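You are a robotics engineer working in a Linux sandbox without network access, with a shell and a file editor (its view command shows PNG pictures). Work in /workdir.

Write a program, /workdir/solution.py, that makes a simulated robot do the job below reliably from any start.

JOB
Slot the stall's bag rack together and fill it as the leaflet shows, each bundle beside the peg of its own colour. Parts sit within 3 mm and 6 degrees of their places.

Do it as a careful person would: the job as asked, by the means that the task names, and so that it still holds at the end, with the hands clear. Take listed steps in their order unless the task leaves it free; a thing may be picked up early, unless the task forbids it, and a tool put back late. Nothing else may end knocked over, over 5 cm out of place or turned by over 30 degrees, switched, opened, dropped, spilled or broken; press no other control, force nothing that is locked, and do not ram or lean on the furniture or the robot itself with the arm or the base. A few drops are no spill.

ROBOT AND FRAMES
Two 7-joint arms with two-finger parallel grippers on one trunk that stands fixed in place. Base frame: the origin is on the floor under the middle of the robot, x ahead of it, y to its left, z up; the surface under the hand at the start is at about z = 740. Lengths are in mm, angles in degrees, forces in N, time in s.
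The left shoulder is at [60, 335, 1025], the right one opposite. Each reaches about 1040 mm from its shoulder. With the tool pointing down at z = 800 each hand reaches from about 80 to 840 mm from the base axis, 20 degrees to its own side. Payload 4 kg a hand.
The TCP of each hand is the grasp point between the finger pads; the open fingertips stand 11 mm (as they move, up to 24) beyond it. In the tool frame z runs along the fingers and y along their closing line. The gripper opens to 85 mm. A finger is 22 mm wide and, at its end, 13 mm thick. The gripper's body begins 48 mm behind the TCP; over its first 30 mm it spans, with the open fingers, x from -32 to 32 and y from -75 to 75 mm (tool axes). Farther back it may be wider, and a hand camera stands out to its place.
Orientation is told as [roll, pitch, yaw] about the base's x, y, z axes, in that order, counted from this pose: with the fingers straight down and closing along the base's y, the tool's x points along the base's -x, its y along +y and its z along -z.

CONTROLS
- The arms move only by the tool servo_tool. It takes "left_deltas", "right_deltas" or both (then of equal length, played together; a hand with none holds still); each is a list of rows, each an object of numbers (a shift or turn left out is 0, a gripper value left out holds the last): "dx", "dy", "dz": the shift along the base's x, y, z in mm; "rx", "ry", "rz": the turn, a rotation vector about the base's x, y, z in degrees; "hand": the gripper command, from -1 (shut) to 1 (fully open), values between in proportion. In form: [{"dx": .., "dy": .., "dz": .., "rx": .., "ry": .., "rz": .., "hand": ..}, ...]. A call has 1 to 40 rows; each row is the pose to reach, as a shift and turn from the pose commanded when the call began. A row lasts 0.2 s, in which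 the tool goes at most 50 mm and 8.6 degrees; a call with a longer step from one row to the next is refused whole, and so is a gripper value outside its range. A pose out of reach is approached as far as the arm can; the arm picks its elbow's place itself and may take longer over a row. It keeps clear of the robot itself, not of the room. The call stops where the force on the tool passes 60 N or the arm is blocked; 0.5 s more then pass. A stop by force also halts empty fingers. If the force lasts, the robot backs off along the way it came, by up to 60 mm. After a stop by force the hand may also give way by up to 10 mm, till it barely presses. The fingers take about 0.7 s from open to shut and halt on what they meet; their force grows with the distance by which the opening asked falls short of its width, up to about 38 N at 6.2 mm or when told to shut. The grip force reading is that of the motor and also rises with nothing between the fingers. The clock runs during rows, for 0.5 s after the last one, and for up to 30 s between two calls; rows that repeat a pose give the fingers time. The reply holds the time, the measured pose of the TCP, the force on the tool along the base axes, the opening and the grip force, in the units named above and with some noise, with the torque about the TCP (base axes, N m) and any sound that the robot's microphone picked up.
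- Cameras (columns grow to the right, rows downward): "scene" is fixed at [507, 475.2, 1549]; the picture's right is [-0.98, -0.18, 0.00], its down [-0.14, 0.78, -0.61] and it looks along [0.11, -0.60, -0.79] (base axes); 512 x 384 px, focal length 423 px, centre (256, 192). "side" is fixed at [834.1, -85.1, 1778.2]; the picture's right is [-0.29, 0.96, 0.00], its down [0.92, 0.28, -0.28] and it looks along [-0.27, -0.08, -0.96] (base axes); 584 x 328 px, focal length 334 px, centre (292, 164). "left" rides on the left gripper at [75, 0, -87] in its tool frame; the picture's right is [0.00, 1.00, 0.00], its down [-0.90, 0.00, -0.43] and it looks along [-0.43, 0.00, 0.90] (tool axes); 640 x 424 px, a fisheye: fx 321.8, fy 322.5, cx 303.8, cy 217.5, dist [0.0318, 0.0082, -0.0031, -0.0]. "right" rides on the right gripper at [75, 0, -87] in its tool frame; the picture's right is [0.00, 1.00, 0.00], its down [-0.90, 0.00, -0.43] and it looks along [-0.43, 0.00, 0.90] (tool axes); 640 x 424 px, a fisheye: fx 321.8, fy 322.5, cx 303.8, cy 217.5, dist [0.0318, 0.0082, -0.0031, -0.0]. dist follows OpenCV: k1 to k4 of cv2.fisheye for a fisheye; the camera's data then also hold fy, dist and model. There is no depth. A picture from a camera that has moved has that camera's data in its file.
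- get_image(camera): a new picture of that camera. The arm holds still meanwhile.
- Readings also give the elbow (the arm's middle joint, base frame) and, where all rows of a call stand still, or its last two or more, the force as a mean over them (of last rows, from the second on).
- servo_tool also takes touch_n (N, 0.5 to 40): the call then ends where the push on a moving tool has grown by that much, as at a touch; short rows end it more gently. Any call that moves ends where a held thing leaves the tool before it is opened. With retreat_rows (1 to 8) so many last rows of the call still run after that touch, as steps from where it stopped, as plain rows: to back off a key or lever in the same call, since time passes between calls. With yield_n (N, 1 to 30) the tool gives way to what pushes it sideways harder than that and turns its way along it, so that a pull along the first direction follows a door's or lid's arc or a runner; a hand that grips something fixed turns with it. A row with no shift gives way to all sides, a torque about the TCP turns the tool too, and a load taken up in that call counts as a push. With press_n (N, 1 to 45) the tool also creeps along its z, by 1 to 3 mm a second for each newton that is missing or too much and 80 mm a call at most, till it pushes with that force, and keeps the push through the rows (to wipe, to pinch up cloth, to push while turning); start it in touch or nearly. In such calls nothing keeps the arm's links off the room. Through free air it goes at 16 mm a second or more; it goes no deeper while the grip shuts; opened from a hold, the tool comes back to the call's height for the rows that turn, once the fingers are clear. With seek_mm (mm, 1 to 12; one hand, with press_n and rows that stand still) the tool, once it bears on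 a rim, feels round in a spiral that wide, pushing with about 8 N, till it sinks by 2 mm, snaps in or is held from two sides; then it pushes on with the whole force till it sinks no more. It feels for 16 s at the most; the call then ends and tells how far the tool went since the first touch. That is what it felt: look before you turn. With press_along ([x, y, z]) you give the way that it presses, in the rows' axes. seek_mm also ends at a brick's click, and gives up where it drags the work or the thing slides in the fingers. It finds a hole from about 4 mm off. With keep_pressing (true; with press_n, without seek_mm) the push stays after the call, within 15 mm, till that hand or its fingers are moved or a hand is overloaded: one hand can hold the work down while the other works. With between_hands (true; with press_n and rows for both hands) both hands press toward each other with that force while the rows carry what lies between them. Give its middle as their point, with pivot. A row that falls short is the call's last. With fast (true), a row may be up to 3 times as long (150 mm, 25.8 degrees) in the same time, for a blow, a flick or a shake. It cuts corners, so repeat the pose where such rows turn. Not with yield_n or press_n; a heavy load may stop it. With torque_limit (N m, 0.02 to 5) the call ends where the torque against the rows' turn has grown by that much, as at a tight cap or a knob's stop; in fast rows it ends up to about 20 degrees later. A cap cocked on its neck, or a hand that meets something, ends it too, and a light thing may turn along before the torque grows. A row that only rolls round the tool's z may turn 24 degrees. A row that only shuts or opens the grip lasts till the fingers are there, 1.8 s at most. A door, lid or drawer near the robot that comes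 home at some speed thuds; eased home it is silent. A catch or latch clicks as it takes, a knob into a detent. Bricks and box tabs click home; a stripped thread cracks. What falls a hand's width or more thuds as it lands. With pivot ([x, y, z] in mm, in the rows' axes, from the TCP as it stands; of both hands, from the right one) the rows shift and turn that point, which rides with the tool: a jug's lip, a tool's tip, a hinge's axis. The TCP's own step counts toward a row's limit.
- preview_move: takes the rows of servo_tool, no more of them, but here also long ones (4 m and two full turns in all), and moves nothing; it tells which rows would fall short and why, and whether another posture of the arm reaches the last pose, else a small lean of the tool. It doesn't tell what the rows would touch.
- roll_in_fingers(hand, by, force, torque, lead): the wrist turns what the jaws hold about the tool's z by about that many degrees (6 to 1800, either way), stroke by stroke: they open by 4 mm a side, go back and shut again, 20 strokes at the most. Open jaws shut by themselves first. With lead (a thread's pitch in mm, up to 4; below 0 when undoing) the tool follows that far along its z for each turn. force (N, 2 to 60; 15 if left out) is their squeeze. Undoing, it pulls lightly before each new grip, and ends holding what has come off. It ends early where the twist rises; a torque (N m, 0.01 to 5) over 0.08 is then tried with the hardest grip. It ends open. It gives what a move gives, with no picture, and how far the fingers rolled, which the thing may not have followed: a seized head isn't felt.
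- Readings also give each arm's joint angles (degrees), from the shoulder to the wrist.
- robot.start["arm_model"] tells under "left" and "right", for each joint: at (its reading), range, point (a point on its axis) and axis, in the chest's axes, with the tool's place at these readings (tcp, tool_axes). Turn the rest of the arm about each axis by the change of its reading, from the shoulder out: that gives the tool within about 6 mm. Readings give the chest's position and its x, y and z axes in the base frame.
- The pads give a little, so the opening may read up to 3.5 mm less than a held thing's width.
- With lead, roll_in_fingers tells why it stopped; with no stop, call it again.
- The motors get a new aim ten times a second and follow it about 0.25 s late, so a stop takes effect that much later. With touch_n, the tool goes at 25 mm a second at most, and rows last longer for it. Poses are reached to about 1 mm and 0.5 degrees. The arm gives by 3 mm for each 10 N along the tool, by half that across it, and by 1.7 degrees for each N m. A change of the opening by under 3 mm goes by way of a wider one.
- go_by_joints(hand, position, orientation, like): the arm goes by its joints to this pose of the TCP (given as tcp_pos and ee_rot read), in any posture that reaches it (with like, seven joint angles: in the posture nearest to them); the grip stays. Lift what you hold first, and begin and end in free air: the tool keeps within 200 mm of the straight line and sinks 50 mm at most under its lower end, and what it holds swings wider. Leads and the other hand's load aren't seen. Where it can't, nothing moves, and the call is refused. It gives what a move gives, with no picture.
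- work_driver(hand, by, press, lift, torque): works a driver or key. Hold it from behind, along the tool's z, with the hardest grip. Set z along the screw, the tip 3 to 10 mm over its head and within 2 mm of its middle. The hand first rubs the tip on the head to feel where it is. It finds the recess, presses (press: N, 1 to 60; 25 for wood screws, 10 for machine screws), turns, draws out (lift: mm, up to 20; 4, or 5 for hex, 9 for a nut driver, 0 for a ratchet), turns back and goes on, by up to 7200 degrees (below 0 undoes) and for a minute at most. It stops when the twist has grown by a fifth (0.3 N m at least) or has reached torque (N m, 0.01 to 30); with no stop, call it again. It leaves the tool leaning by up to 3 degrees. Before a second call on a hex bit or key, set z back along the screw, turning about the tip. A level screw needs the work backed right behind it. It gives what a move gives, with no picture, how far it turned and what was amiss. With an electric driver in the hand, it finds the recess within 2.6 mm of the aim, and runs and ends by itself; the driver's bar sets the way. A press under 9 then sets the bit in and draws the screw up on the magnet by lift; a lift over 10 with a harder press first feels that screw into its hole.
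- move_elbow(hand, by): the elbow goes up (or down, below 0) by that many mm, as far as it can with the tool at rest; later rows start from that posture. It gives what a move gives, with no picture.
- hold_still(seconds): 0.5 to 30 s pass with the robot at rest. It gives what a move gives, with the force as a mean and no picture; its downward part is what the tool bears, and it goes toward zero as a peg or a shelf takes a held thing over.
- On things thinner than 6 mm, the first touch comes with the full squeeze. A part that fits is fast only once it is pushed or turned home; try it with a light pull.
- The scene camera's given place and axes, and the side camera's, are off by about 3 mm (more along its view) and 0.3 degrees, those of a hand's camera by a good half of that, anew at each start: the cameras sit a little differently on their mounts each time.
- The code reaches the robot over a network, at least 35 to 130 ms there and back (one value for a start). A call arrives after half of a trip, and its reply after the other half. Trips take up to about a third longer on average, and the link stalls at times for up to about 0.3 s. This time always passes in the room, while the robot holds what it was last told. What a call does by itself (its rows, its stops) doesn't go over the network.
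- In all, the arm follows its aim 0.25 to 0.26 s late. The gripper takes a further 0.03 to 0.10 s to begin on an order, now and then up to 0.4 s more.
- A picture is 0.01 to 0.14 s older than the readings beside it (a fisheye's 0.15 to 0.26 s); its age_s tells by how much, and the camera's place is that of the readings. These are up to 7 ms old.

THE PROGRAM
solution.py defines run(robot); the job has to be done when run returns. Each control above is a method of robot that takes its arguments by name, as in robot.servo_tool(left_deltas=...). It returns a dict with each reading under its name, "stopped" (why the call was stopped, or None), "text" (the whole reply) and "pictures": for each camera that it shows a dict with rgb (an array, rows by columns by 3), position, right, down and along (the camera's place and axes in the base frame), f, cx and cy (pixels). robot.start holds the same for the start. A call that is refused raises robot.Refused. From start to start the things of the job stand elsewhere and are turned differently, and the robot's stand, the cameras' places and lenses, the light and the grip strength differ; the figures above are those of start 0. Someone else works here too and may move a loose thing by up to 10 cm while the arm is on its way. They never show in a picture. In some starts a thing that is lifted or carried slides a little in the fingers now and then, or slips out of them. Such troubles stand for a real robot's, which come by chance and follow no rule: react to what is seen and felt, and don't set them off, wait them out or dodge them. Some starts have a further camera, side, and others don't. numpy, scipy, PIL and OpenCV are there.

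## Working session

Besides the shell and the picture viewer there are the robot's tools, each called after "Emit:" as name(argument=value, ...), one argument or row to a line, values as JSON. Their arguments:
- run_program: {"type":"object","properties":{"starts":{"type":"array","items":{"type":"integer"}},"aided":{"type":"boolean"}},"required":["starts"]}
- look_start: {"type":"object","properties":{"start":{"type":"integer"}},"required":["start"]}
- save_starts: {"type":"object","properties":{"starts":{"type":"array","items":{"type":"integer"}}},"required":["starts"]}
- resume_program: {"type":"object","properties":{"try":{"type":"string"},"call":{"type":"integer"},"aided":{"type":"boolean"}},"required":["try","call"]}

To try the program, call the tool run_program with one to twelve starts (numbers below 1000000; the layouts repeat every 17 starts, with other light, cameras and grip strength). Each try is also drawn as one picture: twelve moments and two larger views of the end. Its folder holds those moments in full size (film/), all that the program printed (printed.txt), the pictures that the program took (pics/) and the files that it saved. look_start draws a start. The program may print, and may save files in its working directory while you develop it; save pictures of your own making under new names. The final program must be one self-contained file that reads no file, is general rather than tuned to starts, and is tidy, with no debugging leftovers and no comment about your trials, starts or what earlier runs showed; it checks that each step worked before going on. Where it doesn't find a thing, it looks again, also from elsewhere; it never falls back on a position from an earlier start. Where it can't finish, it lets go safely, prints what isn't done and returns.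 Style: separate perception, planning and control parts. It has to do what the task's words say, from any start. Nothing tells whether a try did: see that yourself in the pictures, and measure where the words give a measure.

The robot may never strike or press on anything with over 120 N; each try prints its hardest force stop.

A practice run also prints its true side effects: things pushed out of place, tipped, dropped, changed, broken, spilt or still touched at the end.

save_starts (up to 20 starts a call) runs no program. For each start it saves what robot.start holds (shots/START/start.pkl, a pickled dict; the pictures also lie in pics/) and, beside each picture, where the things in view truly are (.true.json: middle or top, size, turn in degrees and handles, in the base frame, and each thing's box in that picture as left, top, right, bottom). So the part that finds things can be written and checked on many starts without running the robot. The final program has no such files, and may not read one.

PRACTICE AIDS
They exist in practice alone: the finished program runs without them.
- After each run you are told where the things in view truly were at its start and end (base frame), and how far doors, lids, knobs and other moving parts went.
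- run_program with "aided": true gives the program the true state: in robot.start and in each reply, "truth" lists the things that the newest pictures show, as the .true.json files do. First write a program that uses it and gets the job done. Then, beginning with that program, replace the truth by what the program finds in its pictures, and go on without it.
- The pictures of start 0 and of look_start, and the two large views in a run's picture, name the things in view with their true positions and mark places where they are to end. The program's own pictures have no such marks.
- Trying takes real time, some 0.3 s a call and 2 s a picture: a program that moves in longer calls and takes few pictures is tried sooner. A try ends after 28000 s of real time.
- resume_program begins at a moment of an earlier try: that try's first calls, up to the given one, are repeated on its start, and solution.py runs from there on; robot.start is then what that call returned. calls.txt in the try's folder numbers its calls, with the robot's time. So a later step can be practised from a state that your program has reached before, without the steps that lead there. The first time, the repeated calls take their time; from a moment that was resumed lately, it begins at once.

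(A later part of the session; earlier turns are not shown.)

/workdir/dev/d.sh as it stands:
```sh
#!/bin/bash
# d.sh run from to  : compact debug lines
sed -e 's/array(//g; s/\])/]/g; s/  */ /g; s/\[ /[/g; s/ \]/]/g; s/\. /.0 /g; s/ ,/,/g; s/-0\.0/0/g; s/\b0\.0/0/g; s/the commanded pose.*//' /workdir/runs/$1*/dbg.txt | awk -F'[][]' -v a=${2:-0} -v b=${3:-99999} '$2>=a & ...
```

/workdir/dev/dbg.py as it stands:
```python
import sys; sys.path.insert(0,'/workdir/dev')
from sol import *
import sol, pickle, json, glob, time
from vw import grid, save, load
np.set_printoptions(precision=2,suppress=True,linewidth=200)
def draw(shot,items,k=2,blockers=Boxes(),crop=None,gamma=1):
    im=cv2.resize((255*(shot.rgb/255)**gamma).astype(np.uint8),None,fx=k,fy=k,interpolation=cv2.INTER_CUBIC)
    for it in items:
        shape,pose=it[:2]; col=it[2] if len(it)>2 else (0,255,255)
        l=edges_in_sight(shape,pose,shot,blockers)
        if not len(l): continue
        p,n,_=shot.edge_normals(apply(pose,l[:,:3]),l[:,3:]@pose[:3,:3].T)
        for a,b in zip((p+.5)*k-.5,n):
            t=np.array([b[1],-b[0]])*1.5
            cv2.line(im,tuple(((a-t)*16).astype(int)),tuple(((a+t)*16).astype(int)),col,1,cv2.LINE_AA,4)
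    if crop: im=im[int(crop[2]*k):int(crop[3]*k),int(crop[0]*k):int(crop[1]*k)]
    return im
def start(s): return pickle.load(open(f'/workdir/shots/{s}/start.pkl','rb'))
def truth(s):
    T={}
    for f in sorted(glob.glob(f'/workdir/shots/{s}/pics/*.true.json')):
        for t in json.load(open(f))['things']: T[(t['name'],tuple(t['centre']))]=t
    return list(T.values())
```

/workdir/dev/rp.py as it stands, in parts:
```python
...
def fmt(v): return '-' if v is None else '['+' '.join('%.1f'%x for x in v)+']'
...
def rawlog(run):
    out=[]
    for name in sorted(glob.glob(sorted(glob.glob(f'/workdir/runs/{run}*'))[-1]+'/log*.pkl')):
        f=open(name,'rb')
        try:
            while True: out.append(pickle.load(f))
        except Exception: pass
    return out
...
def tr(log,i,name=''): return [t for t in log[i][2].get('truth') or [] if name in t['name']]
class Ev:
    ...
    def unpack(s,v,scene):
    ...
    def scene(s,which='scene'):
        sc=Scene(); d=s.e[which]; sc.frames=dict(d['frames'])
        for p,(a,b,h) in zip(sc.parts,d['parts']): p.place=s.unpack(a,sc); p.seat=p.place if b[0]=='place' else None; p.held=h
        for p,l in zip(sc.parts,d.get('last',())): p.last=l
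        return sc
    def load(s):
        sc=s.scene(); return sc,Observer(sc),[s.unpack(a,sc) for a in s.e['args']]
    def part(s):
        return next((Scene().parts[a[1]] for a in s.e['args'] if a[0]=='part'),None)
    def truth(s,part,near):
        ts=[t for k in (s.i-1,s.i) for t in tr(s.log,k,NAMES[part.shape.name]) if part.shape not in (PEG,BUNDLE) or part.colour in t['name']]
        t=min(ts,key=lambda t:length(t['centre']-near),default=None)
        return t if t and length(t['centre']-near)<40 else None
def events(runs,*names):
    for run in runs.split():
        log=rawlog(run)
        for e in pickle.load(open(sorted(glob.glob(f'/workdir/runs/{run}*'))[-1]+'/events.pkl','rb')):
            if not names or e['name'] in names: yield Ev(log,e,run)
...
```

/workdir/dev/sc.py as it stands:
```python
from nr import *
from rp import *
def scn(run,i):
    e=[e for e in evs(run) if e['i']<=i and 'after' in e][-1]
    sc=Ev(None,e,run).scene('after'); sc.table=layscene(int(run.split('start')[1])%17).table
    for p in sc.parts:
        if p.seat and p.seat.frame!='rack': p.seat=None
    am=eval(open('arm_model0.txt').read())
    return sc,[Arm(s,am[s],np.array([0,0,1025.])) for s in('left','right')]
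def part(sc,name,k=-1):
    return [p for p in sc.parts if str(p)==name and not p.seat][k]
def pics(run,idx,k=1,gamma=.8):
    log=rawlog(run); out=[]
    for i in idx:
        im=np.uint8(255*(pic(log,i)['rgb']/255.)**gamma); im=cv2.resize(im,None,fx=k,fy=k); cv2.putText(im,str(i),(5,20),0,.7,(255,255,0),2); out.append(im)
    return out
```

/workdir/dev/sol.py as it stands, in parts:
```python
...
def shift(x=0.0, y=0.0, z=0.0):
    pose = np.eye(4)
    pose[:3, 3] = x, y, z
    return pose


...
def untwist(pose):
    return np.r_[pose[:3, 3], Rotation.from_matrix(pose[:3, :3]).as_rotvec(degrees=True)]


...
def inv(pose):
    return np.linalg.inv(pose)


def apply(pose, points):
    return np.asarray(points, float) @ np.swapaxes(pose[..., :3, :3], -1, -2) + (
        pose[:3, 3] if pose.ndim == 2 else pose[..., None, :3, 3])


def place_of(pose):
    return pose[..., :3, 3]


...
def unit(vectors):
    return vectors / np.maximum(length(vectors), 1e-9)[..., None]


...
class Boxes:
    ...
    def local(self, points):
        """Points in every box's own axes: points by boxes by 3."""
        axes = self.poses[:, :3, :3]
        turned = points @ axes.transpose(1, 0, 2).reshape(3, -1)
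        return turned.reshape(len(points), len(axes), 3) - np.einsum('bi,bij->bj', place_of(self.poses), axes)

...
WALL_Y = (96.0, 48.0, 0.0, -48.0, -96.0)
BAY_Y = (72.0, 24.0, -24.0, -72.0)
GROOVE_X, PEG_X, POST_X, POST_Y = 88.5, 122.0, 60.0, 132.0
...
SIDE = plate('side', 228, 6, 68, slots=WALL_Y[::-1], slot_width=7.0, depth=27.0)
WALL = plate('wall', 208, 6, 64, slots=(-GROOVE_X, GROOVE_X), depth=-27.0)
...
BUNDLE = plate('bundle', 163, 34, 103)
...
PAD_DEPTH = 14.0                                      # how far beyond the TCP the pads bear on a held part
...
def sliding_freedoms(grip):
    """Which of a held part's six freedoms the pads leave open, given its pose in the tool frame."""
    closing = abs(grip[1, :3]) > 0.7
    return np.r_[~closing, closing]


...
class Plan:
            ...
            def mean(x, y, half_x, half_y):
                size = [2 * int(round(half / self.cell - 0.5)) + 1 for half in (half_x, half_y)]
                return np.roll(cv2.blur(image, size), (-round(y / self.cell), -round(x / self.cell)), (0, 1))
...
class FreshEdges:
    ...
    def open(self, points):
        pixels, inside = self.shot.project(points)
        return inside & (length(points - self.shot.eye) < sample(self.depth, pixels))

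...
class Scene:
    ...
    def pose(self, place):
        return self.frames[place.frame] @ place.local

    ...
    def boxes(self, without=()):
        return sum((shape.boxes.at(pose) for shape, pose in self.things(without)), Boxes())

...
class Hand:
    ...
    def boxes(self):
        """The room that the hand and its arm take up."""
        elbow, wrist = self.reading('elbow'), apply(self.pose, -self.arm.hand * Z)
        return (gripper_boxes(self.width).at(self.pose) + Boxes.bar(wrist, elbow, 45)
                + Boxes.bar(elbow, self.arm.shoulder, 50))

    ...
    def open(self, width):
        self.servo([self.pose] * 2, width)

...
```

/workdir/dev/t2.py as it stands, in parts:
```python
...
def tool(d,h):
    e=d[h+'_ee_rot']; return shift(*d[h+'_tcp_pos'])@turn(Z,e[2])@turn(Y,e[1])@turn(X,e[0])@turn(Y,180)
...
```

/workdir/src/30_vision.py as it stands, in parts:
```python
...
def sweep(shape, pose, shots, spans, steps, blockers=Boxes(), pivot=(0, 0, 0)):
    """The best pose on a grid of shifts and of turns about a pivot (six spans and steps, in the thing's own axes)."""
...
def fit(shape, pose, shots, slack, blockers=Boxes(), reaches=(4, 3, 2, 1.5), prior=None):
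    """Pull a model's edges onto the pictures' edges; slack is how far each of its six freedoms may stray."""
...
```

View /workdir/v/a.png

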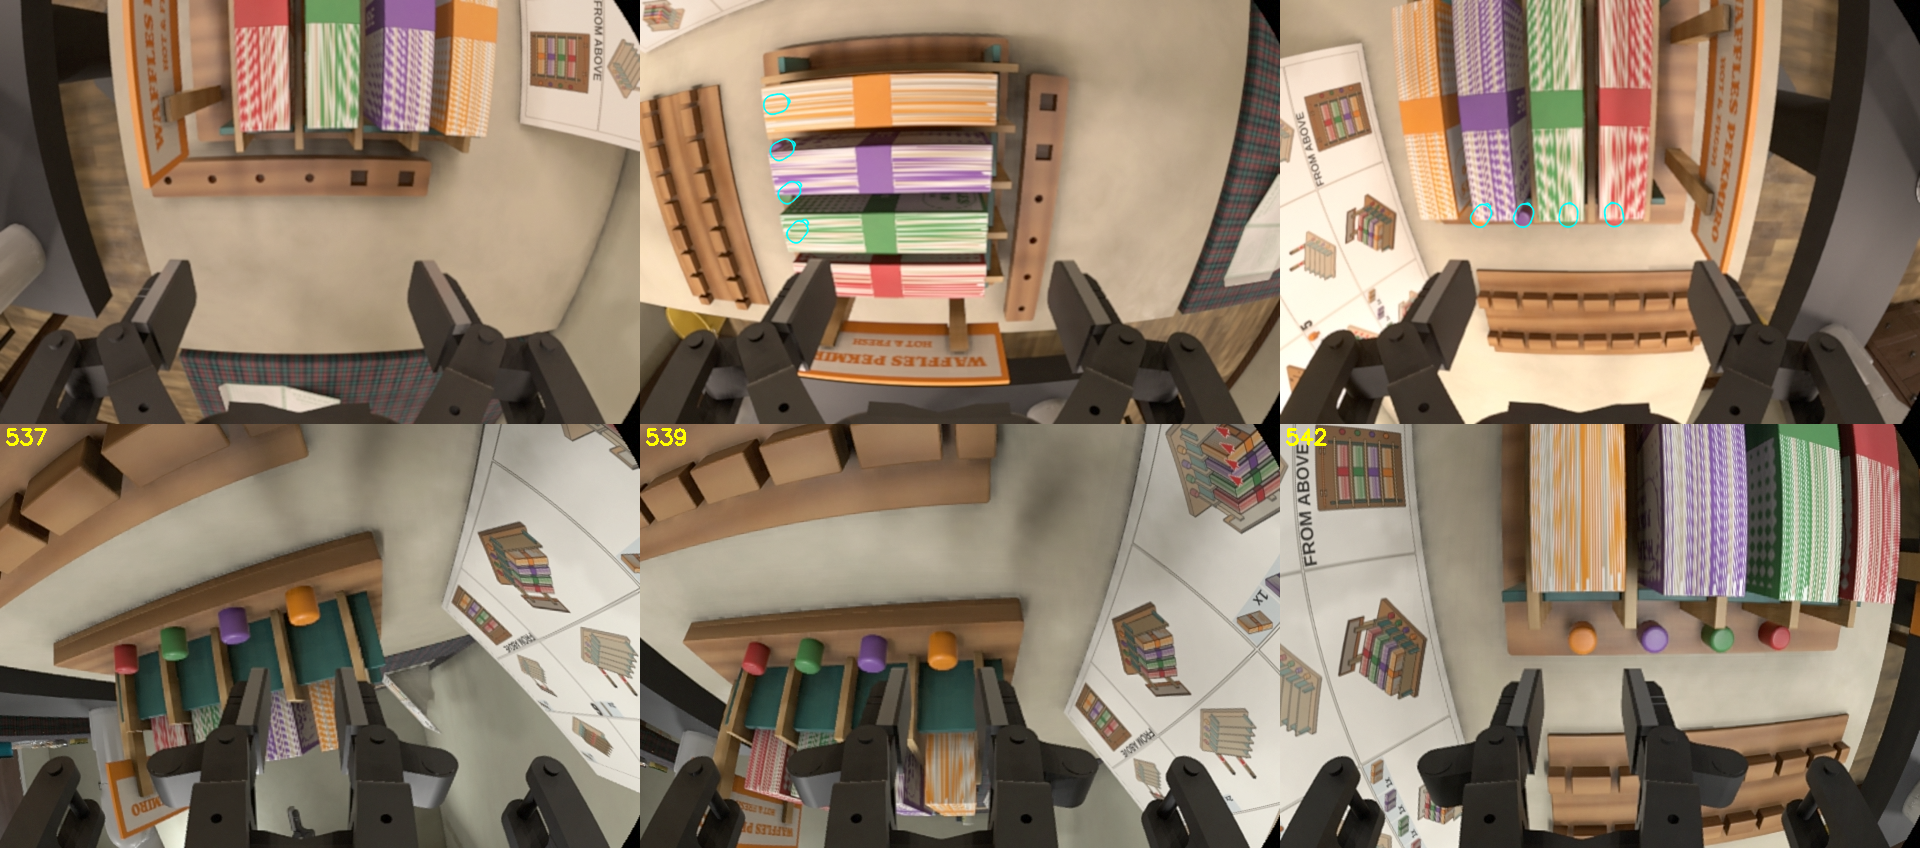

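```bash
cd /workdir/dev; export OMP_NUM_THREADS=1; cat > acc.py <<'E'
from rp import *
import re
print(BUNDLE.size,WALL.size,SIDE.size,GROOVE_X,BAY_Y,WALL_Y)
for run in sys.argv[1].split():
    log=rawlog(run); T={}
    for e in log[-40:]:
        t=e[2].get('truth')
        if t and len(t)>=len(T): T=t
    g=lambda n:[t for t in T if n in t['name']]
    b=g('rack base')[0]; sides=g('slotted side'); W=g('cross wall'); 
    sg=g('stall sign')[0]['centre']
    o=np.mean([s['centre'] for s in sides],0); yv=np.array(sg)-o; yv[2]=0; yaw=b['yaw']; ax=np.array([np.cos(np.radians(yaw)),np.sin(np.radians(yaw)),0]); ay=np.cross(Z,ax)
    if ay@yv<0: ay=-ay; ax=-ax
    loc=lambda t:np.array([(t['centre']-o)@ax,(t['centre']-o)@ay])
    near=lambda v,L:min((v-l for l in L),key=abs)
    print(run,'walls',' '.join('%.1f'%loc(t)[0] for t in W),'| sign %.1f'%loc(g('stall sign')[0])[0],'| bundles',' '.join('%.1f/%.1f'%(loc(t)[0],near(loc(t)[1],BAY_Y)) for t in g('bundle')))
E
python3 acc.py "020_start109 020_start112 020_start118 020_start106 020_start116 020_start115 020_start114 019_start86 019_start89 019_start95 019_start101 018_start70 018_start76"; W=170 ./d.sh 020_start118 | grep -B42 -A32 "wall does not go in" | grep -v "register" | cut -c1-150
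```

```text
[163.  34. 103.] [208.   6.  64.] [228.   6.  68.] 88.5 (72.0, 24.0, -24.0, -72.0) (96.0, 48.0, 0.0, -48.0, -96.0)
020_start109 walls 0.1 -0.1 -0.2 0.1 0.5 | sign 1.3 | bundles 0.4/1.9 1.1/1.0 -1.2/-0.0
020_start112 walls 1.2 1.3 -0.2 0.7 0.5 | sign 0.2 | bundles -1.2/-1.0 -0.1/-1.0 2.1/-1.0
020_start118 walls -0.5 -0.5 -0.5 -0.5 -0.5 | sign -1.5 | bundles -1.5/2.0 -1.5/1.0 1.5/-1.0
020_start106 walls -0.3 -0.5 -1.2 0.2 -0.7 | sign 0.2 | bundles 0.7/1.5 -1.1/0.5 -1.9/-0.5
020_start116 walls -0.5 -0.5 -0.5 0.5 0.5 | sign 0.5 | bundles -1.5/0.5 -1.5/-0.5 3.5/1.5
020_start115 walls 0.5 0.5 0.5 -0.5 0.5 | sign 0.5 | bundles 0.5/-1.5 1.5/-1.5 2.5/0.5
020_start114 walls 1.8 0.7 -0.8 0.3 0.5 | sign -0.2 | bundles 0.3/0.5 -3.0/-2.5 -0.1/-0.5
019_start86 walls -1.3 1.2 -0.7 -0.5 -1.2 | sign -0.8 | bundles -0.2/-0.5 -1.1/-0.5 0.1/0.5
019_start89 walls 0.0 0.0 -0.0 0.0 -0.0 | sign 1.0 | bundles -2.0/2.0 -1.0/-1.0 -3.0/-2.0
019_start95 walls -0.0 0.5 0.1 -1.1 -0.5 | sign 0.1 | bundles -0.3/0.4 -1.9/2.4 -0.3/0.5
019_start101 walls -0.5 -0.5 0.5 -0.5 -0.5 | sign -0.5 | bundles -0.5/1.0 0.5/-1.0 0.5/2.0
018_start70 walls -0.0 -0.0 0.0 0.0 0.0 | sign 0.0 | bundles -3.0/2.0 -0.0/3.0 -1.0/1.0
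018_start76 walls -0.5 -1.5 0.5 -0.5 -0.5 | sign -1.5 | bundles 1.5/2.0 -1.5/-2.0 -0.5/0.0
[387] servo left [1.9 1.3 -40.2 0.2 0.1 0.2] [-0.8 0.6 0.2] stopped in row 14 (left hand): the force on the tool changed by as much as was asked; the 
[387] short 28.2 [-1.4 -2.0 28.2]
[388] servo left [-6.0 1.9 19.1 -0.2 -3.9 1.2] [0.5 0.4 1.4] stopped in row 3 (left hand): it sank and bears again, or is held from two sides; the com
[388] sought 9.1 [-3.2 4.0 9.1]
[388] short 9.1 [-3.2 4.0 9.1]
[389] sought 10.5 [-6.0 2.7 10.5]
[390] servo left [-2.6 4.2 7.6 -0.8 -0.2 -0.8] [-0.6 -0.1 -0.1] 
[393] in hand wall 117 (0.31, [-0.2, 0.1, 0.]) (0.52, [0, 3.8, -5.1]) SLID
[393] change [-2.7 0.8 1.7 0 5.1 -0.]
[396] in hand wall 114 (0.48, [0, -0.3, -0.]) (0.49, [-0.2, -0.3, -0.]) 
[396] change [-0.6 0.3 -0.6 0 0 -0.1]
[398] servo left [1.6 0.1 -19.2 0 -0.3 -0.3] [0.6 0.2 1.4] stopped in row 20 (left hand): the force on the tool changed by as much as was asked; the 
[398] short 7.3 [-0.1 0 7.3]
[399] sought 7.2 [-0.1 -3.0 7.2]
[400] servo left [-0.3 3.3 3.7 -0.5 -0.3 -0.5] [0.6 0.4 -0.7] 
[403] in hand wall 118 (0.24, [0.2, -0.4, -0.]) (0.44, [2.2, 4.9, -9.]) SLID
[403] change [-1.7 -0.9 1.5 -0.1 9.0 0.1]
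[406] in hand wall 115 (0.37, [-0.1, 0.3, -0.1]) (0.5, [-2.1, 0.6, -0.5]) SLID
[406] change [-2.3 0 0.5 0 0.5 -0.1]
[409] in hand wall 111 (0.47, [0.1, 0, 0.1]) (0.49, [-7.2, 0, 0.4]) 
[409] change [0.8 0.7 -0.6 0 -0.1 -0.3]
[411] servo left [5.2 -0.8 -19.3 -0.2 -0.1 -0.1] [-0.3 0.3 0.4] stopped in row 21 (left hand): the force on the tool changed by as much as was asked; 
[411] short 8.0 [0.9 -0.2 8.]
[412] sought 8.4 [-2.3 -2.9 8.4]
[413] servo left [-2.7 5.8 3.3 -0.9 -0.3 -0.8] [-0.5 -0.4 1.2] 
[416] in hand wall 116 (0.28, [-0.3, 0, 0.]) (0.4, [3.2, 4.9, -9.4]) 
[416] change [-0.7 0.9 0.1 -0.1 0 0.3]
[419] in hand wall 111 (0.31, [-0.2, 0.1, 0.]) (0.55, [8.0, 6.1, -9.4]) SLID
[419] change [2.1 -0.4 4.3 0 9.4 0.]
[422] in hand wall 110 (0.48, [0.1, -0.3, -0.]) (0.5, [-7.1, -0.3, 0.]) 
[422] change [0.7 0.3 -0.6 0.1 0 -0.2]
[424] servo left [16.9 -0.5 -35.8 0.1 0 0.3] [1.6 0.1 0.1] stopped in row 14 (left hand): the force on the tool changed by as much as was asked; the 
[424] short 27.6 [0.6 -1.0 27.6]
[425] sought 27.0 [0.8 -1.3 27.]
[426] Setback: the wall does not go in
[429] examine wall 1 (0.64, 119, [9.0, -0.9, 0.6, 0.1, -0.9, -0.8]) (0.46, 141, [-4.8, 0.2, 0.3, -0.2, 0.1, -0.])
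[429] way round [3.8 -8.8]
[429] MOVE wall left ('stand', [0, -60.0, 38.0], 0) pad [-32.0 1.0 17.] [-0.4 0 -0.9] 0 t 1083.3
[434] in hand wall 117 (0.53, [0.2, 0.9, 0.3]) (0.63, [4.3, -0.1, 2.]) SLID
[434] change [5.1 1.3 2.5 0 -2.0 0.4]
[437] in hand wall 121 (0.62, [-0.2, 1.2, -0.2]) (0.64, [-0.2, 1.6, -0.4]) 
[437] change [0 -0.3 0.6 0.1 0.2 -0.1]
[440] in hand wall 125 (0.7, [-0.1, -0.3, -0.]) (0.7, [-0.1, -0.3, 0.]) 
[440] change [0.6 -0.4 -1.2 0.1 0 -0.1]
[442] servo left [10.3 0.7 -27.0 0 -0.2 -0.1] [-0.4 -0.7 -0.1] stopped in row 5 (left hand): the force on the tool changed by as much as was asked; th
[442] short 16.9 [-0.8 0.9 16.9]
[443] servo left [-9.6 -0.1 14.5 0.7 0.5 0.3] [1.9 -2.1 9.2] 
[443] sought -0.2 [-0.7 4.2 -0.2]
[443] short -0.2 [-0.7 4.2 -0.2]
[445] in hand wall 105 (0.85, [1.0, -0.3, -0.3]) (0.84, [1.7, 0.1, -0.8]) 
[445] home True [4.0 1.1 0.2 -0.9 0 0.1]
[446] servo left [5.4 -1.6 -14.2 -0.1 -0.2 0.6] [2.2 -1.0 0.8] stopped in row 4 (left hand): the force on the tool changed by as much as was asked; th
[450] verify wall 0.89 139 [5.7 0.6 0.1 0 0 0.1]
[450] OFF wall [5.7 0.6 0.1 0 0 0.1]
[450] Setback: the wall does not sit right
[474] confirm wall (0.83, 385, [0.8, -0.7, 0.7, -0.5, 0, 0.2])
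[474] confirm wall (0.9, 405, [-0.6, -0.5, 0.2, -0.3, 0.1, 0.1])
[474] confirm red peg (0.81, 234, [0.5, 2.8, -0.6, 0, 0, -0.])
[474] confirm green peg (0.88, 226, [0.1, 3.3, -0.3, 0, 0, 0.])
[474] confirm purple peg (0.86, 147, [2.0, 0.1, -0.3, 0, 0, 0.])
[474] confirm orange peg (0.8, 184, [0.9, 0.8, -0.3, 0, 0, 0.])
[474] confirm post (0.76, 278, [0.2, 0.3, -0.2, -0.1, 0.3, 0.6])
```

```bash
cd /workdir/dev; export OMP_NUM_THREADS=1; cat > acc2.py <<'E'
from rp import *
for run in sys.argv[1].split():
    evs=list(events(run,'check_place','in_hand')); log=evs[0].log
    for k,ev in enumerate(evs):
        p=ev.part()
        if ev.name!='check_place' or p.shape is not BUNDLE or p.colour=='red' or evs[k-1].name!='in_hand': continue
        sc=ev.scene(); place=ev.unpack(ev.e['args'][1],sc)
        if place.frame!='rack': continue
        T=[t for j in (ev.i-1,ev.i) for t in tr(log,j)]; g=lambda n:list({tuple(t['centre']):t for t in T if n in t['name']}.values())
        S=np.array([t['centre'] for t in g('slotted side')]); W=np.array([t['centre'] for t in g('cross wall')])
        if len(S)<2 or len(W)<5: continue
        o=W.mean(0); ay=np.linalg.svd(W-o)[2][0]; R=sc.frames['rack']; ay*=np.sign(ay@R[:3,1]); ay=unit(R[:3,1]); ax=R[:3,0]; ox=(S.mean(0)@ax*2+o@ax)/3; oy=o@ay
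        def loc(i):
            t=[t for j in (i-1,i) for t in tr(log,j,p.colour+' bag')]
            if not t: return None
            t=t[-1]; return 'x%5.1f y%5.1f z%3.0f tilt %d'%(t['centre']@ax-ox,t['centre']@ay-oy-place.local[1,3],t['centre'][2]-813,t['tilt'])
        e=evs[k-1]; tool,grip=e.e['args'][1][1],e.e['args'][2][1]
        ln=[l for l in open(glob.glob(f'/workdir/runs/{run}*')[0]+'/dbg.txt') if l.startswith(f'[{ev.i}]') and 'verify' in l]
        print(run[4:],p.colour[:3],'held',loc(e.i),'| end',loc(ev.i),'| tool z',(R[:3,:3].T@tool[:3,2]).round(1),'x%.0f'%(inv(grip)[0,3]),ln[0].split('bundle')[1].strip()[9:30] if ln else '')
E
python3 acc2.py "020_start109 020_start112 020_start118 020_start106 020_start116 020_start115 020_start114 019_start86 019_start89 019_start95 019_start101 018_start70 018_start76"
```

```text
start109 gre held x -1.4 y -0.2 z 33 tilt 0 | end x -1.4 y -0.2 z  0 tilt 0 | tool z [-0. -0. -1.] x1 [-1.7 -1.1  0.1 -2.2 
start109 pur held x  1.3 y -0.2 z 32 tilt 0 | end x  1.2 y  0.8 z  0 tilt 0 | tool z [ 0.  0. -1.] x0 [ 1.1  0.   0.9 -0.5 
start109 ora held x  0.8 y  0.7 z 33 tilt 0 | end x  0.7 y  1.7 z  0 tilt 0 | tool z [ 0.  0. -1.] x-0 [ 0.8  0.7  0.1 -0.  
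start112 gre held x  2.9 y -1.0 z 34 tilt 0 | end x  1.9 y -1.0 z  0 tilt 0 | tool z [-0. -0. -1.] x1 [ 2.2  0.2 -0.2  0.7 
start112 pur held x -1.3 y -1.0 z 33 tilt 0 | end x -0.3 y -1.0 z  0 tilt 0 | tool z [ 0.  0. -1.] x1 [-0.1 -0.8  0.3 -0.4 
start112 ora held x -0.7 y  1.0 z 34 tilt 1 | end x -1.7 y -1.0 z  0 tilt 0 | tool z [ 0. -0. -1.] x-1 [-1.6 -0.2 -0.   0.2 
start118 gre held x -0.2 y -1.0 z 34 tilt 0 | end x  1.8 y -1.0 z  0 tilt 0 | tool z [ 0.  0. -1.] x1 [ 2.  -0.5 -0.1 -0.2 
start118 pur held x -1.4 y  0.0 z 33 tilt 0 | end x -1.4 y  1.0 z  0 tilt 0 | tool z [ 0.  0. -1.] x-1 [-1.   0.1  0.1 -0.7 
start118 ora held x -0.7 y  1.0 z 33 tilt 0 | end x -1.7 y  2.0 z  0 tilt 0 | tool z [-0. -0. -1.] x1 [ 0.3  0.1 -1.4 -0.7 
start106 ora held x247.1 y 38.6 z  1 tilt 0 | end x247.1 y 38.6 z  0 tilt 0 | tool z [ 0. -0. -1.] x-2 [ 0.6  0.6 -0.3 -0.7 
start106 gre held x  0.3 y -0.6 z 31 tilt 1 | end x -1.7 y -0.6 z  0 tilt 0 | tool z [-0.  0. -1.] x-1 [ 1.7  0.4 -0.5 -0.6 
start106 pur held x -0.9 y -0.6 z 34 tilt 0 | end x -0.9 y  0.4 z  0 tilt 0 | tool z [-0.  0. -1.] x-1 [-0.6  1.1  0.3  0.6 
start106 ora held x  0.0 y  1.4 z 34 tilt 0 | end x  1.0 y  1.4 z  0 tilt 0 | tool z [ 0.  0. -1.] x-2 -0.2  0.8  0.7  0.8  
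start116 gre held x -0.6 y -0.4 z 33 tilt 1 | end x  3.4 y  0.6 z  0 tilt 0 | tool z [ 0. -0. -1.] x-39 [-4.  -0.4  0.3 -0.2 
start116 pur held x -0.3 y -0.0 z 34 tilt 0 | end x -1.3 y -1.0 z  0 tilt 0 | tool z [ 0.  0. -1.] x0 [-1.5 -0.3  0.3 -0.1 
start116 ora held x -0.0 y -0.0 z 34 tilt 0 | end x -1.0 y -0.0 z  0 tilt 0 | tool z [-0.  0. -1.] x-1 [-0.8  0.5  0.3 -0.1 
start115 gre held x -0.4 y  1.4 z 33 tilt 0 | end x  2.6 y  0.4 z  0 tilt 0 | tool z [ 0. -0. -1.] x22 [ 2.1  0.6 -0.5  0.1 
start115 pur held x  0.2 y -0.6 z 34 tilt 0 | end x  1.2 y -1.6 z  0 tilt 0 | tool z [-0.  0. -1.] x-2 [ 1.7  0.9  0.1  0.6 
start115 ora held x -0.2 y -0.6 z 33 tilt 1 | end x -0.2 y -1.6 z  0 tilt 0 | tool z [ 0.  0. -1.] x-2 -0.1 -1.1 -0.3  0.1  
start114 gre held x -0.1 y  0.0 z 34 tilt 1 | end x -0.1 y  0.0 z  0 tilt 0 | tool z [ 0.  0. -1.] x-1 [ 0.   0.   0.4 -0.4 
start114 pur held x -0.3 y -2.0 z 34 tilt 0 | end x -3.3 y -1.9 z  0 tilt 0 | tool z [ 0. -0. -1.] x-39 -3.7  0.1 -0.4  0.1  
start114 ora held x  0.7 y  1.0 z 33 tilt 0 | end x -0.3 y  1.0 z  0 tilt 0 | tool z [ 0. -0. -1.] x1 [ 0.1 -0.1 -0.4 -0.8 
start86 gre held x -1.7 y  1.0 z 37 tilt 0 | end x  0.3 y  1.0 z  0 tilt 0 | tool z [-0.2  0.  -1. ] x23 [0.7 0.8 0.1 0.2 0.6 
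start86 pur held x  0.1 y -1.0 z 37 tilt 0 | end x -1.0 y -0.0 z  0 tilt 0 | tool z [-0.2  0.  -1. ] x4 [-0.3  0.   0.2  0.5 
start86 ora held x  0.7 y  0.0 z 33 tilt 0 | end x -0.3 y -0.0 z  0 tilt 0 | tool z [-0.  0. -1.] x-1 [-0.1  0.9  0.6  0.6 
start89 ora held x246.1 y 37.4 z  1 tilt 0 | end x246.1 y 37.4 z  0 tilt 0 | tool z [-0.  0. -1.] x1 [ 0.   0.8 -0.2 -0.1 
start89 gre held x -2.7 y -2.0 z 32 tilt 0 | end x -2.7 y -2.0 z  0 tilt 0 | tool z [-0.  0. -1.] x1 [-0.3  0.8 -2.   0.5 
start89 pur held x -0.6 y -0.0 z 34 tilt 0 | end x -0.6 y -1.0 z  0 tilt 0 | tool z [ 0. -0. -1.] x-1 -0.   0.4  0.1  0.8 -
start89 ora held x -0.8 y -0.0 z 33 tilt 0 | end x -1.8 y  2.0 z  0 tilt 0 | tool z [ 0.  0. -1.] x-0 [ 1.9 -0.4  1.1 -0.3 
start95 gre held x -0.1 y -0.8 z 34 tilt 0 | end x -0.1 y  0.2 z  0 tilt 0 | tool z [-0. -0. -1.] x0 [-0.8  0.3  0.1  0.2 
start95 pur held x -0.9 y  1.1 z 34 tilt 0 | end x -1.9 y  2.1 z  0 tilt 0 | tool z [ 0. -0. -1.] x0 [-1.4  0.4 -0.7  0.2 
start95 ora held x -0.6 y  0.1 z 34 tilt 1 | end x -0.6 y  0.1 z  0 tilt 0 | tool z [-0. -0. -1.] x1 [-0.9 -0.1 -0.2 -0.3 
start101 gre held x -1.4 y -1.0 z 35 tilt 1 | end x  0.6 y  2.0 z  0 tilt 0 | tool z [ 0. -0. -1.] x-1 [ 1.2 -0.4 -0.2 -0.4 
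start101 pur held x  0.6 y -1.0 z 33 tilt 0 | end x  0.6 y -1.0 z  0 tilt 0 | tool z [ 0.  0. -1.] x-0 [ 0.9 -0.4  0.3 -0.2 
start101 ora held x -0.3 y -0.0 z 34 tilt 1 | end x -0.3 y  1.0 z  0 tilt 0 | tool z [ 0.  0. -1.] x-0  0.8 -2.  -2.7 -1.7  
start70 gre held x -1.0 y -0.0 z 33 tilt 0 | end x -1.0 y  1.0 z  0 tilt 0 | tool z [-0.  0. -1.] x0 -0.9  1.   0.1 -0.5 -
start70 pur held x -1.3 y  2.0 z 34 tilt 0 | end x -0.3 y  3.0 z  0 tilt 0 | tool z [-0. -0. -1.] x-1  2.3  0.7 -1.9  0.8 -
start70 ora held x  0.4 y  1.0 z 33 tilt 0 | end x -2.6 y  2.0 z  0 tilt 0 | tool z [ 0. -0. -1.] x-39 1.4 -0.1 -0.8 -0.2  0
start76 gre held x -0.3 y -1.0 z 31 tilt 1 | end x -0.3 y -0.0 z  0 tilt 0 | tool z [ 0.  0. -1.] x-1 [-0.3  0.1 -0.2 -0.2 
start76 pur held x -0.4 y -1.0 z 33 tilt 0 | end x -1.4 y -2.0 z  0 tilt 0 | tool z [-0.  0. -1.] x0 [-2.6 -0.3  1.6 -0.5 
start76 ora held x  0.6 y -0.0 z 34 tilt 1 | end x  1.6 y  2.0 z  0 tilt 0 | tool z [ 0. -0. -1.] x0 [ 2.5  0.3  0.7 -0.2 
```

```bash
cd /workdir/dev; export OMP_NUM_THREADS=1; W=170 ./d.sh 020_start118 362 388 | grep -v "register" | cut -c1-150; cat > c10.py <<'E'
from rp import *
for ev in events('020_start118','in_hand'):
    if not 370<ev.i<425: continue
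    sc,ob,(p,tool,grip,shots)=ev.load(); pose=tool@grip; t=ev.truth(p,place_of(pose))
    bl=sc.boxes([p]); free,pads=sliding_freedoms(grip),apply(inv(grip), PAD_DEPTH * Z)
    out=[]
    for dx in (-16,0,16):
        g=sweep(WALL,pose@shift(dx),shots,free*8,np.ones(6),bl,pads); m=fit(WALL,g,shots,np.where(free,3.,.25),bl,(3,2,1.5)); out.append('%.2f/%d %s'%(m.support,m.count,fmt(untwist(inv(pose)@m.pose)[free])))
    print(ev.i,len(shots),'truth',fmt(apply(inv(pose),t['centre'])),t['tilt'],*out)
from sc import pics
ims=pics('020_start118',[380,381,384,385]); cv2.imwrite('/workdir/v/a.png',np.vstack([np.hstack(ims[:2]),np.hstack(ims[2:])])[...,::-1])
E
python3 c10.py;  grep -n "^def sweep" -A22 ../src/30_vision.py
```

```text
[363] servo left [0.2 -0.8 -10.5 0.1 0.2 -0.2] [0.1 0.6 0.9] stopped in row 24 (left hand): the force on the tool changed by as much as was asked; the
[363] short -1.5 [0.9 -0.3 -1.5]
[365] in hand wall 67 (0.85, [-0.1, 0.2, 0.]) (0.86, [0.2, 1.3, -0.5]) 
[365] home True [-0.3 0.2 -0.2 -0.1 0.2 0.2]
[366] servo left [-0.2 -1.6 -15.7 -0.3 -0.2 -0.] [0.5 -0.2 1.4] stopped in row 5 (left hand): the force on the tool changed by as much as was asked; t
[370] verify wall 0.97 101 [0.4 -0.1 0.3 -0.5 -0.5 0.1]
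[370] MOVE wall left pick ('rack', [0, -48.0, 32.0], 0) pad [-22.0 0 24.] [0 0 -1.] 8 t 904.7
[372] confirm wall (0.9, 70, [3.3, -1.6, 0, -1.1, 0, -0.])
[375] width 6.1
[382] in hand wall 117 (0.5, [0, 0.7, 0.1]) (0.5, [0.1, 0.8, 0.]) 
[382] change [-0.7 -0.2 0.8 0.1 -0.1 0.2]
[385] in hand wall 117 (0.52, [-0.6, 0, 0.1]) (0.55, [-6.8, -0.1, 0.2]) 
[385] change [-0.6 -0.3 0 0 -0.1 0.1]
[387] servo left [1.9 1.3 -40.2 0.2 0.1 0.2] [-0.8 0.6 0.2] stopped in row 14 (left hand): the force on the tool changed by as much as was asked; the 
[387] short 28.2 [-1.4 -2.0 28.2]
[388] servo left [-6.0 1.9 19.1 -0.2 -3.9 1.2] [0.5 0.4 1.4] stopped in row 3 (left hand): it sank and bears again, or is held from two sides; the com
[388] sought 9.1 [-3.2 4.0 9.1]
[388] short 9.1 [-3.2 4.0 9.1]
382 2 truth [16.1 0.8 0.2] 0 0.44/120 [-7.2 0.8 0.0] 0.50/117 [0.1 0.8 0.0] 0.84/118 [16.4 0.8 0.1]
385 2 truth [16.3 0.2 -0.1] 0 0.51/120 [-8.1 1.6 -1.7] 0.55/119 [-6.8 -0.1 0.2] 0.83/116 [16.4 -0.0 0.1]
393 2 truth [18.2 -0.6 5.6] 5 0.49/120 [-8.4 3.0 -5.0] 0.52/117 [-0.0 3.8 -5.1] 0.85/116 [18.1 5.5 -5.2]
396 2 truth [18.4 -0.3 -0.9] 0 0.47/116 [-7.8 -0.3 0.0] 0.49/114 [-0.2 -0.3 -0.0] 0.82/114 [18.2 -0.1 -0.1]
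403 2 truth [20.3 1.0 7.3] 10 0.48/115 [-12.3 2.5 -8.9] 0.44/117 [2.2 4.9 -9.0] 0.83/110 [20.1 7.9 -9.2]
406 2 truth [18.6 0.4 0.5] 1 0.42/118 [-9.7 0.4 -0.5] 0.50/115 [-2.1 0.6 -0.5] 0.78/111 [18.2 0.6 -0.4]
409 2 truth [21.1 -0.2 -0.4] 0 0.44/116 [-7.5 0.8 -2.1] 0.49/115 [-7.2 -0.0 0.4] 0.78/107 [20.2 -0.2 0.3]
416 2 truth [22.4 -0.6 7.1] 10 0.41/118 [-7.5 3.2 -9.4] 0.40/111 [3.2 4.9 -9.4] 0.80/107 [22.0 8.0 -9.3]
419 2 truth [23.0 -0.4 8.8] 10 0.39/115 [-7.1 2.5 -5.1] 0.55/105 [8.0 6.1 -9.4] 0.82/105 [22.0 8.3 -9.4]
422 2 truth [14.5 0.0 -0.4] 0 0.50/113 [-7.1 -0.3 0.0] 0.50/113 [-7.1 -0.3 0.0] 0.81/102 [14.1 -0.3 0.0]
179:def sweep(shape, pose, shots, spans, steps, blockers=Boxes(), pivot=(0, 0, 0)):
180-    """The best pose on a grid of shifts and of turns about a pivot (six spans and steps, in the thing's own axes)."""
181-    axes = [np.arange(-(span // step), span // step + 1) * step for span, step in zip(spans, steps)]
182-    grid = np.array(sorted(itertools.product(*axes), key=lambda six: sum(map(abs, six))), float)
183-    moves = np.tile(np.eye(4), (len(grid), 1, 1))
184-    moves[:, :3, 3], moves[:, :3, :3] = grid[:, :3], Rotation.from_rotvec(grid[:, 3:], degrees=True).as_matrix()
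185-    moves = shift(*pivot) @ moves @ inv(shift(*pivot))
186-    scores = edge_scores(shape, pose @ moves, shots, blockers)
187-    return pose @ moves[np.argmax(scores - 0.012 * length(grid / np.maximum(spans, 1e-9)))]
188-
189-
190-def fit(shape, pose, shots, slack, blockers=Boxes(), reaches=(4, 3, 2, 1.5), prior=None):
191-    """Pull a model's edges onto the pictures' edges; slack is how far each of its six freedoms may stray."""
192-    prior = pose if prior is None else prior
193-    stiffness = 1 / np.maximum(slack, 1e-4) ** 2
194-    support, count = 0.0, 0
195-    for reach in reaches:
196-        rows, offsets, strengths = [], [], []
197-        for shot in shots:
198-            lines = edges_in_sight(shape, pose, shot, blockers)
199-            if len(lines):
200-                pixels, normals, _ = shot.edge_normals(apply(pose, lines[:, :3]), lines[:, 3:] @ pose[:3, :3].T)
201-                nudged = np.array([pose @ twist(six) for six in 0.01 * np.eye(6)])Traceback (most recent call last):
  File "/workdir/dev/c10.py", line 11, in <module>
    ims=pics('020_start118',[380,381,384,385]); cv2.imwrite('/workdir/v/a.png',np.vstack([np.hstack(ims[:2]),np.hstack(ims[2:])])[...,::-1])
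  File "/workdir/dev/sc.py", line 15, in pics
    im=np.uint8(255*(pic(log,i)['rgb']/255.)**gamma); im=cv2.resize(im,None,fx=k,fy=k); cv2.putText(im,str(i),(5,20),0,.7,(255,255,0),2); out.append(im)
                     ~~~^^^^^^^
  File "/workdir/dev/rp.py", line 80, in pic
    p=dict(list(log[i][2]['pictures'].values())[0]); p['rgb']=cv2.imdecode(p['rgb'],1); return p
           ~~~~~~~~~~~~~~~~~~~~~~~~~~~~~~~~~~~~^^^
IndexError: list index out of range
```

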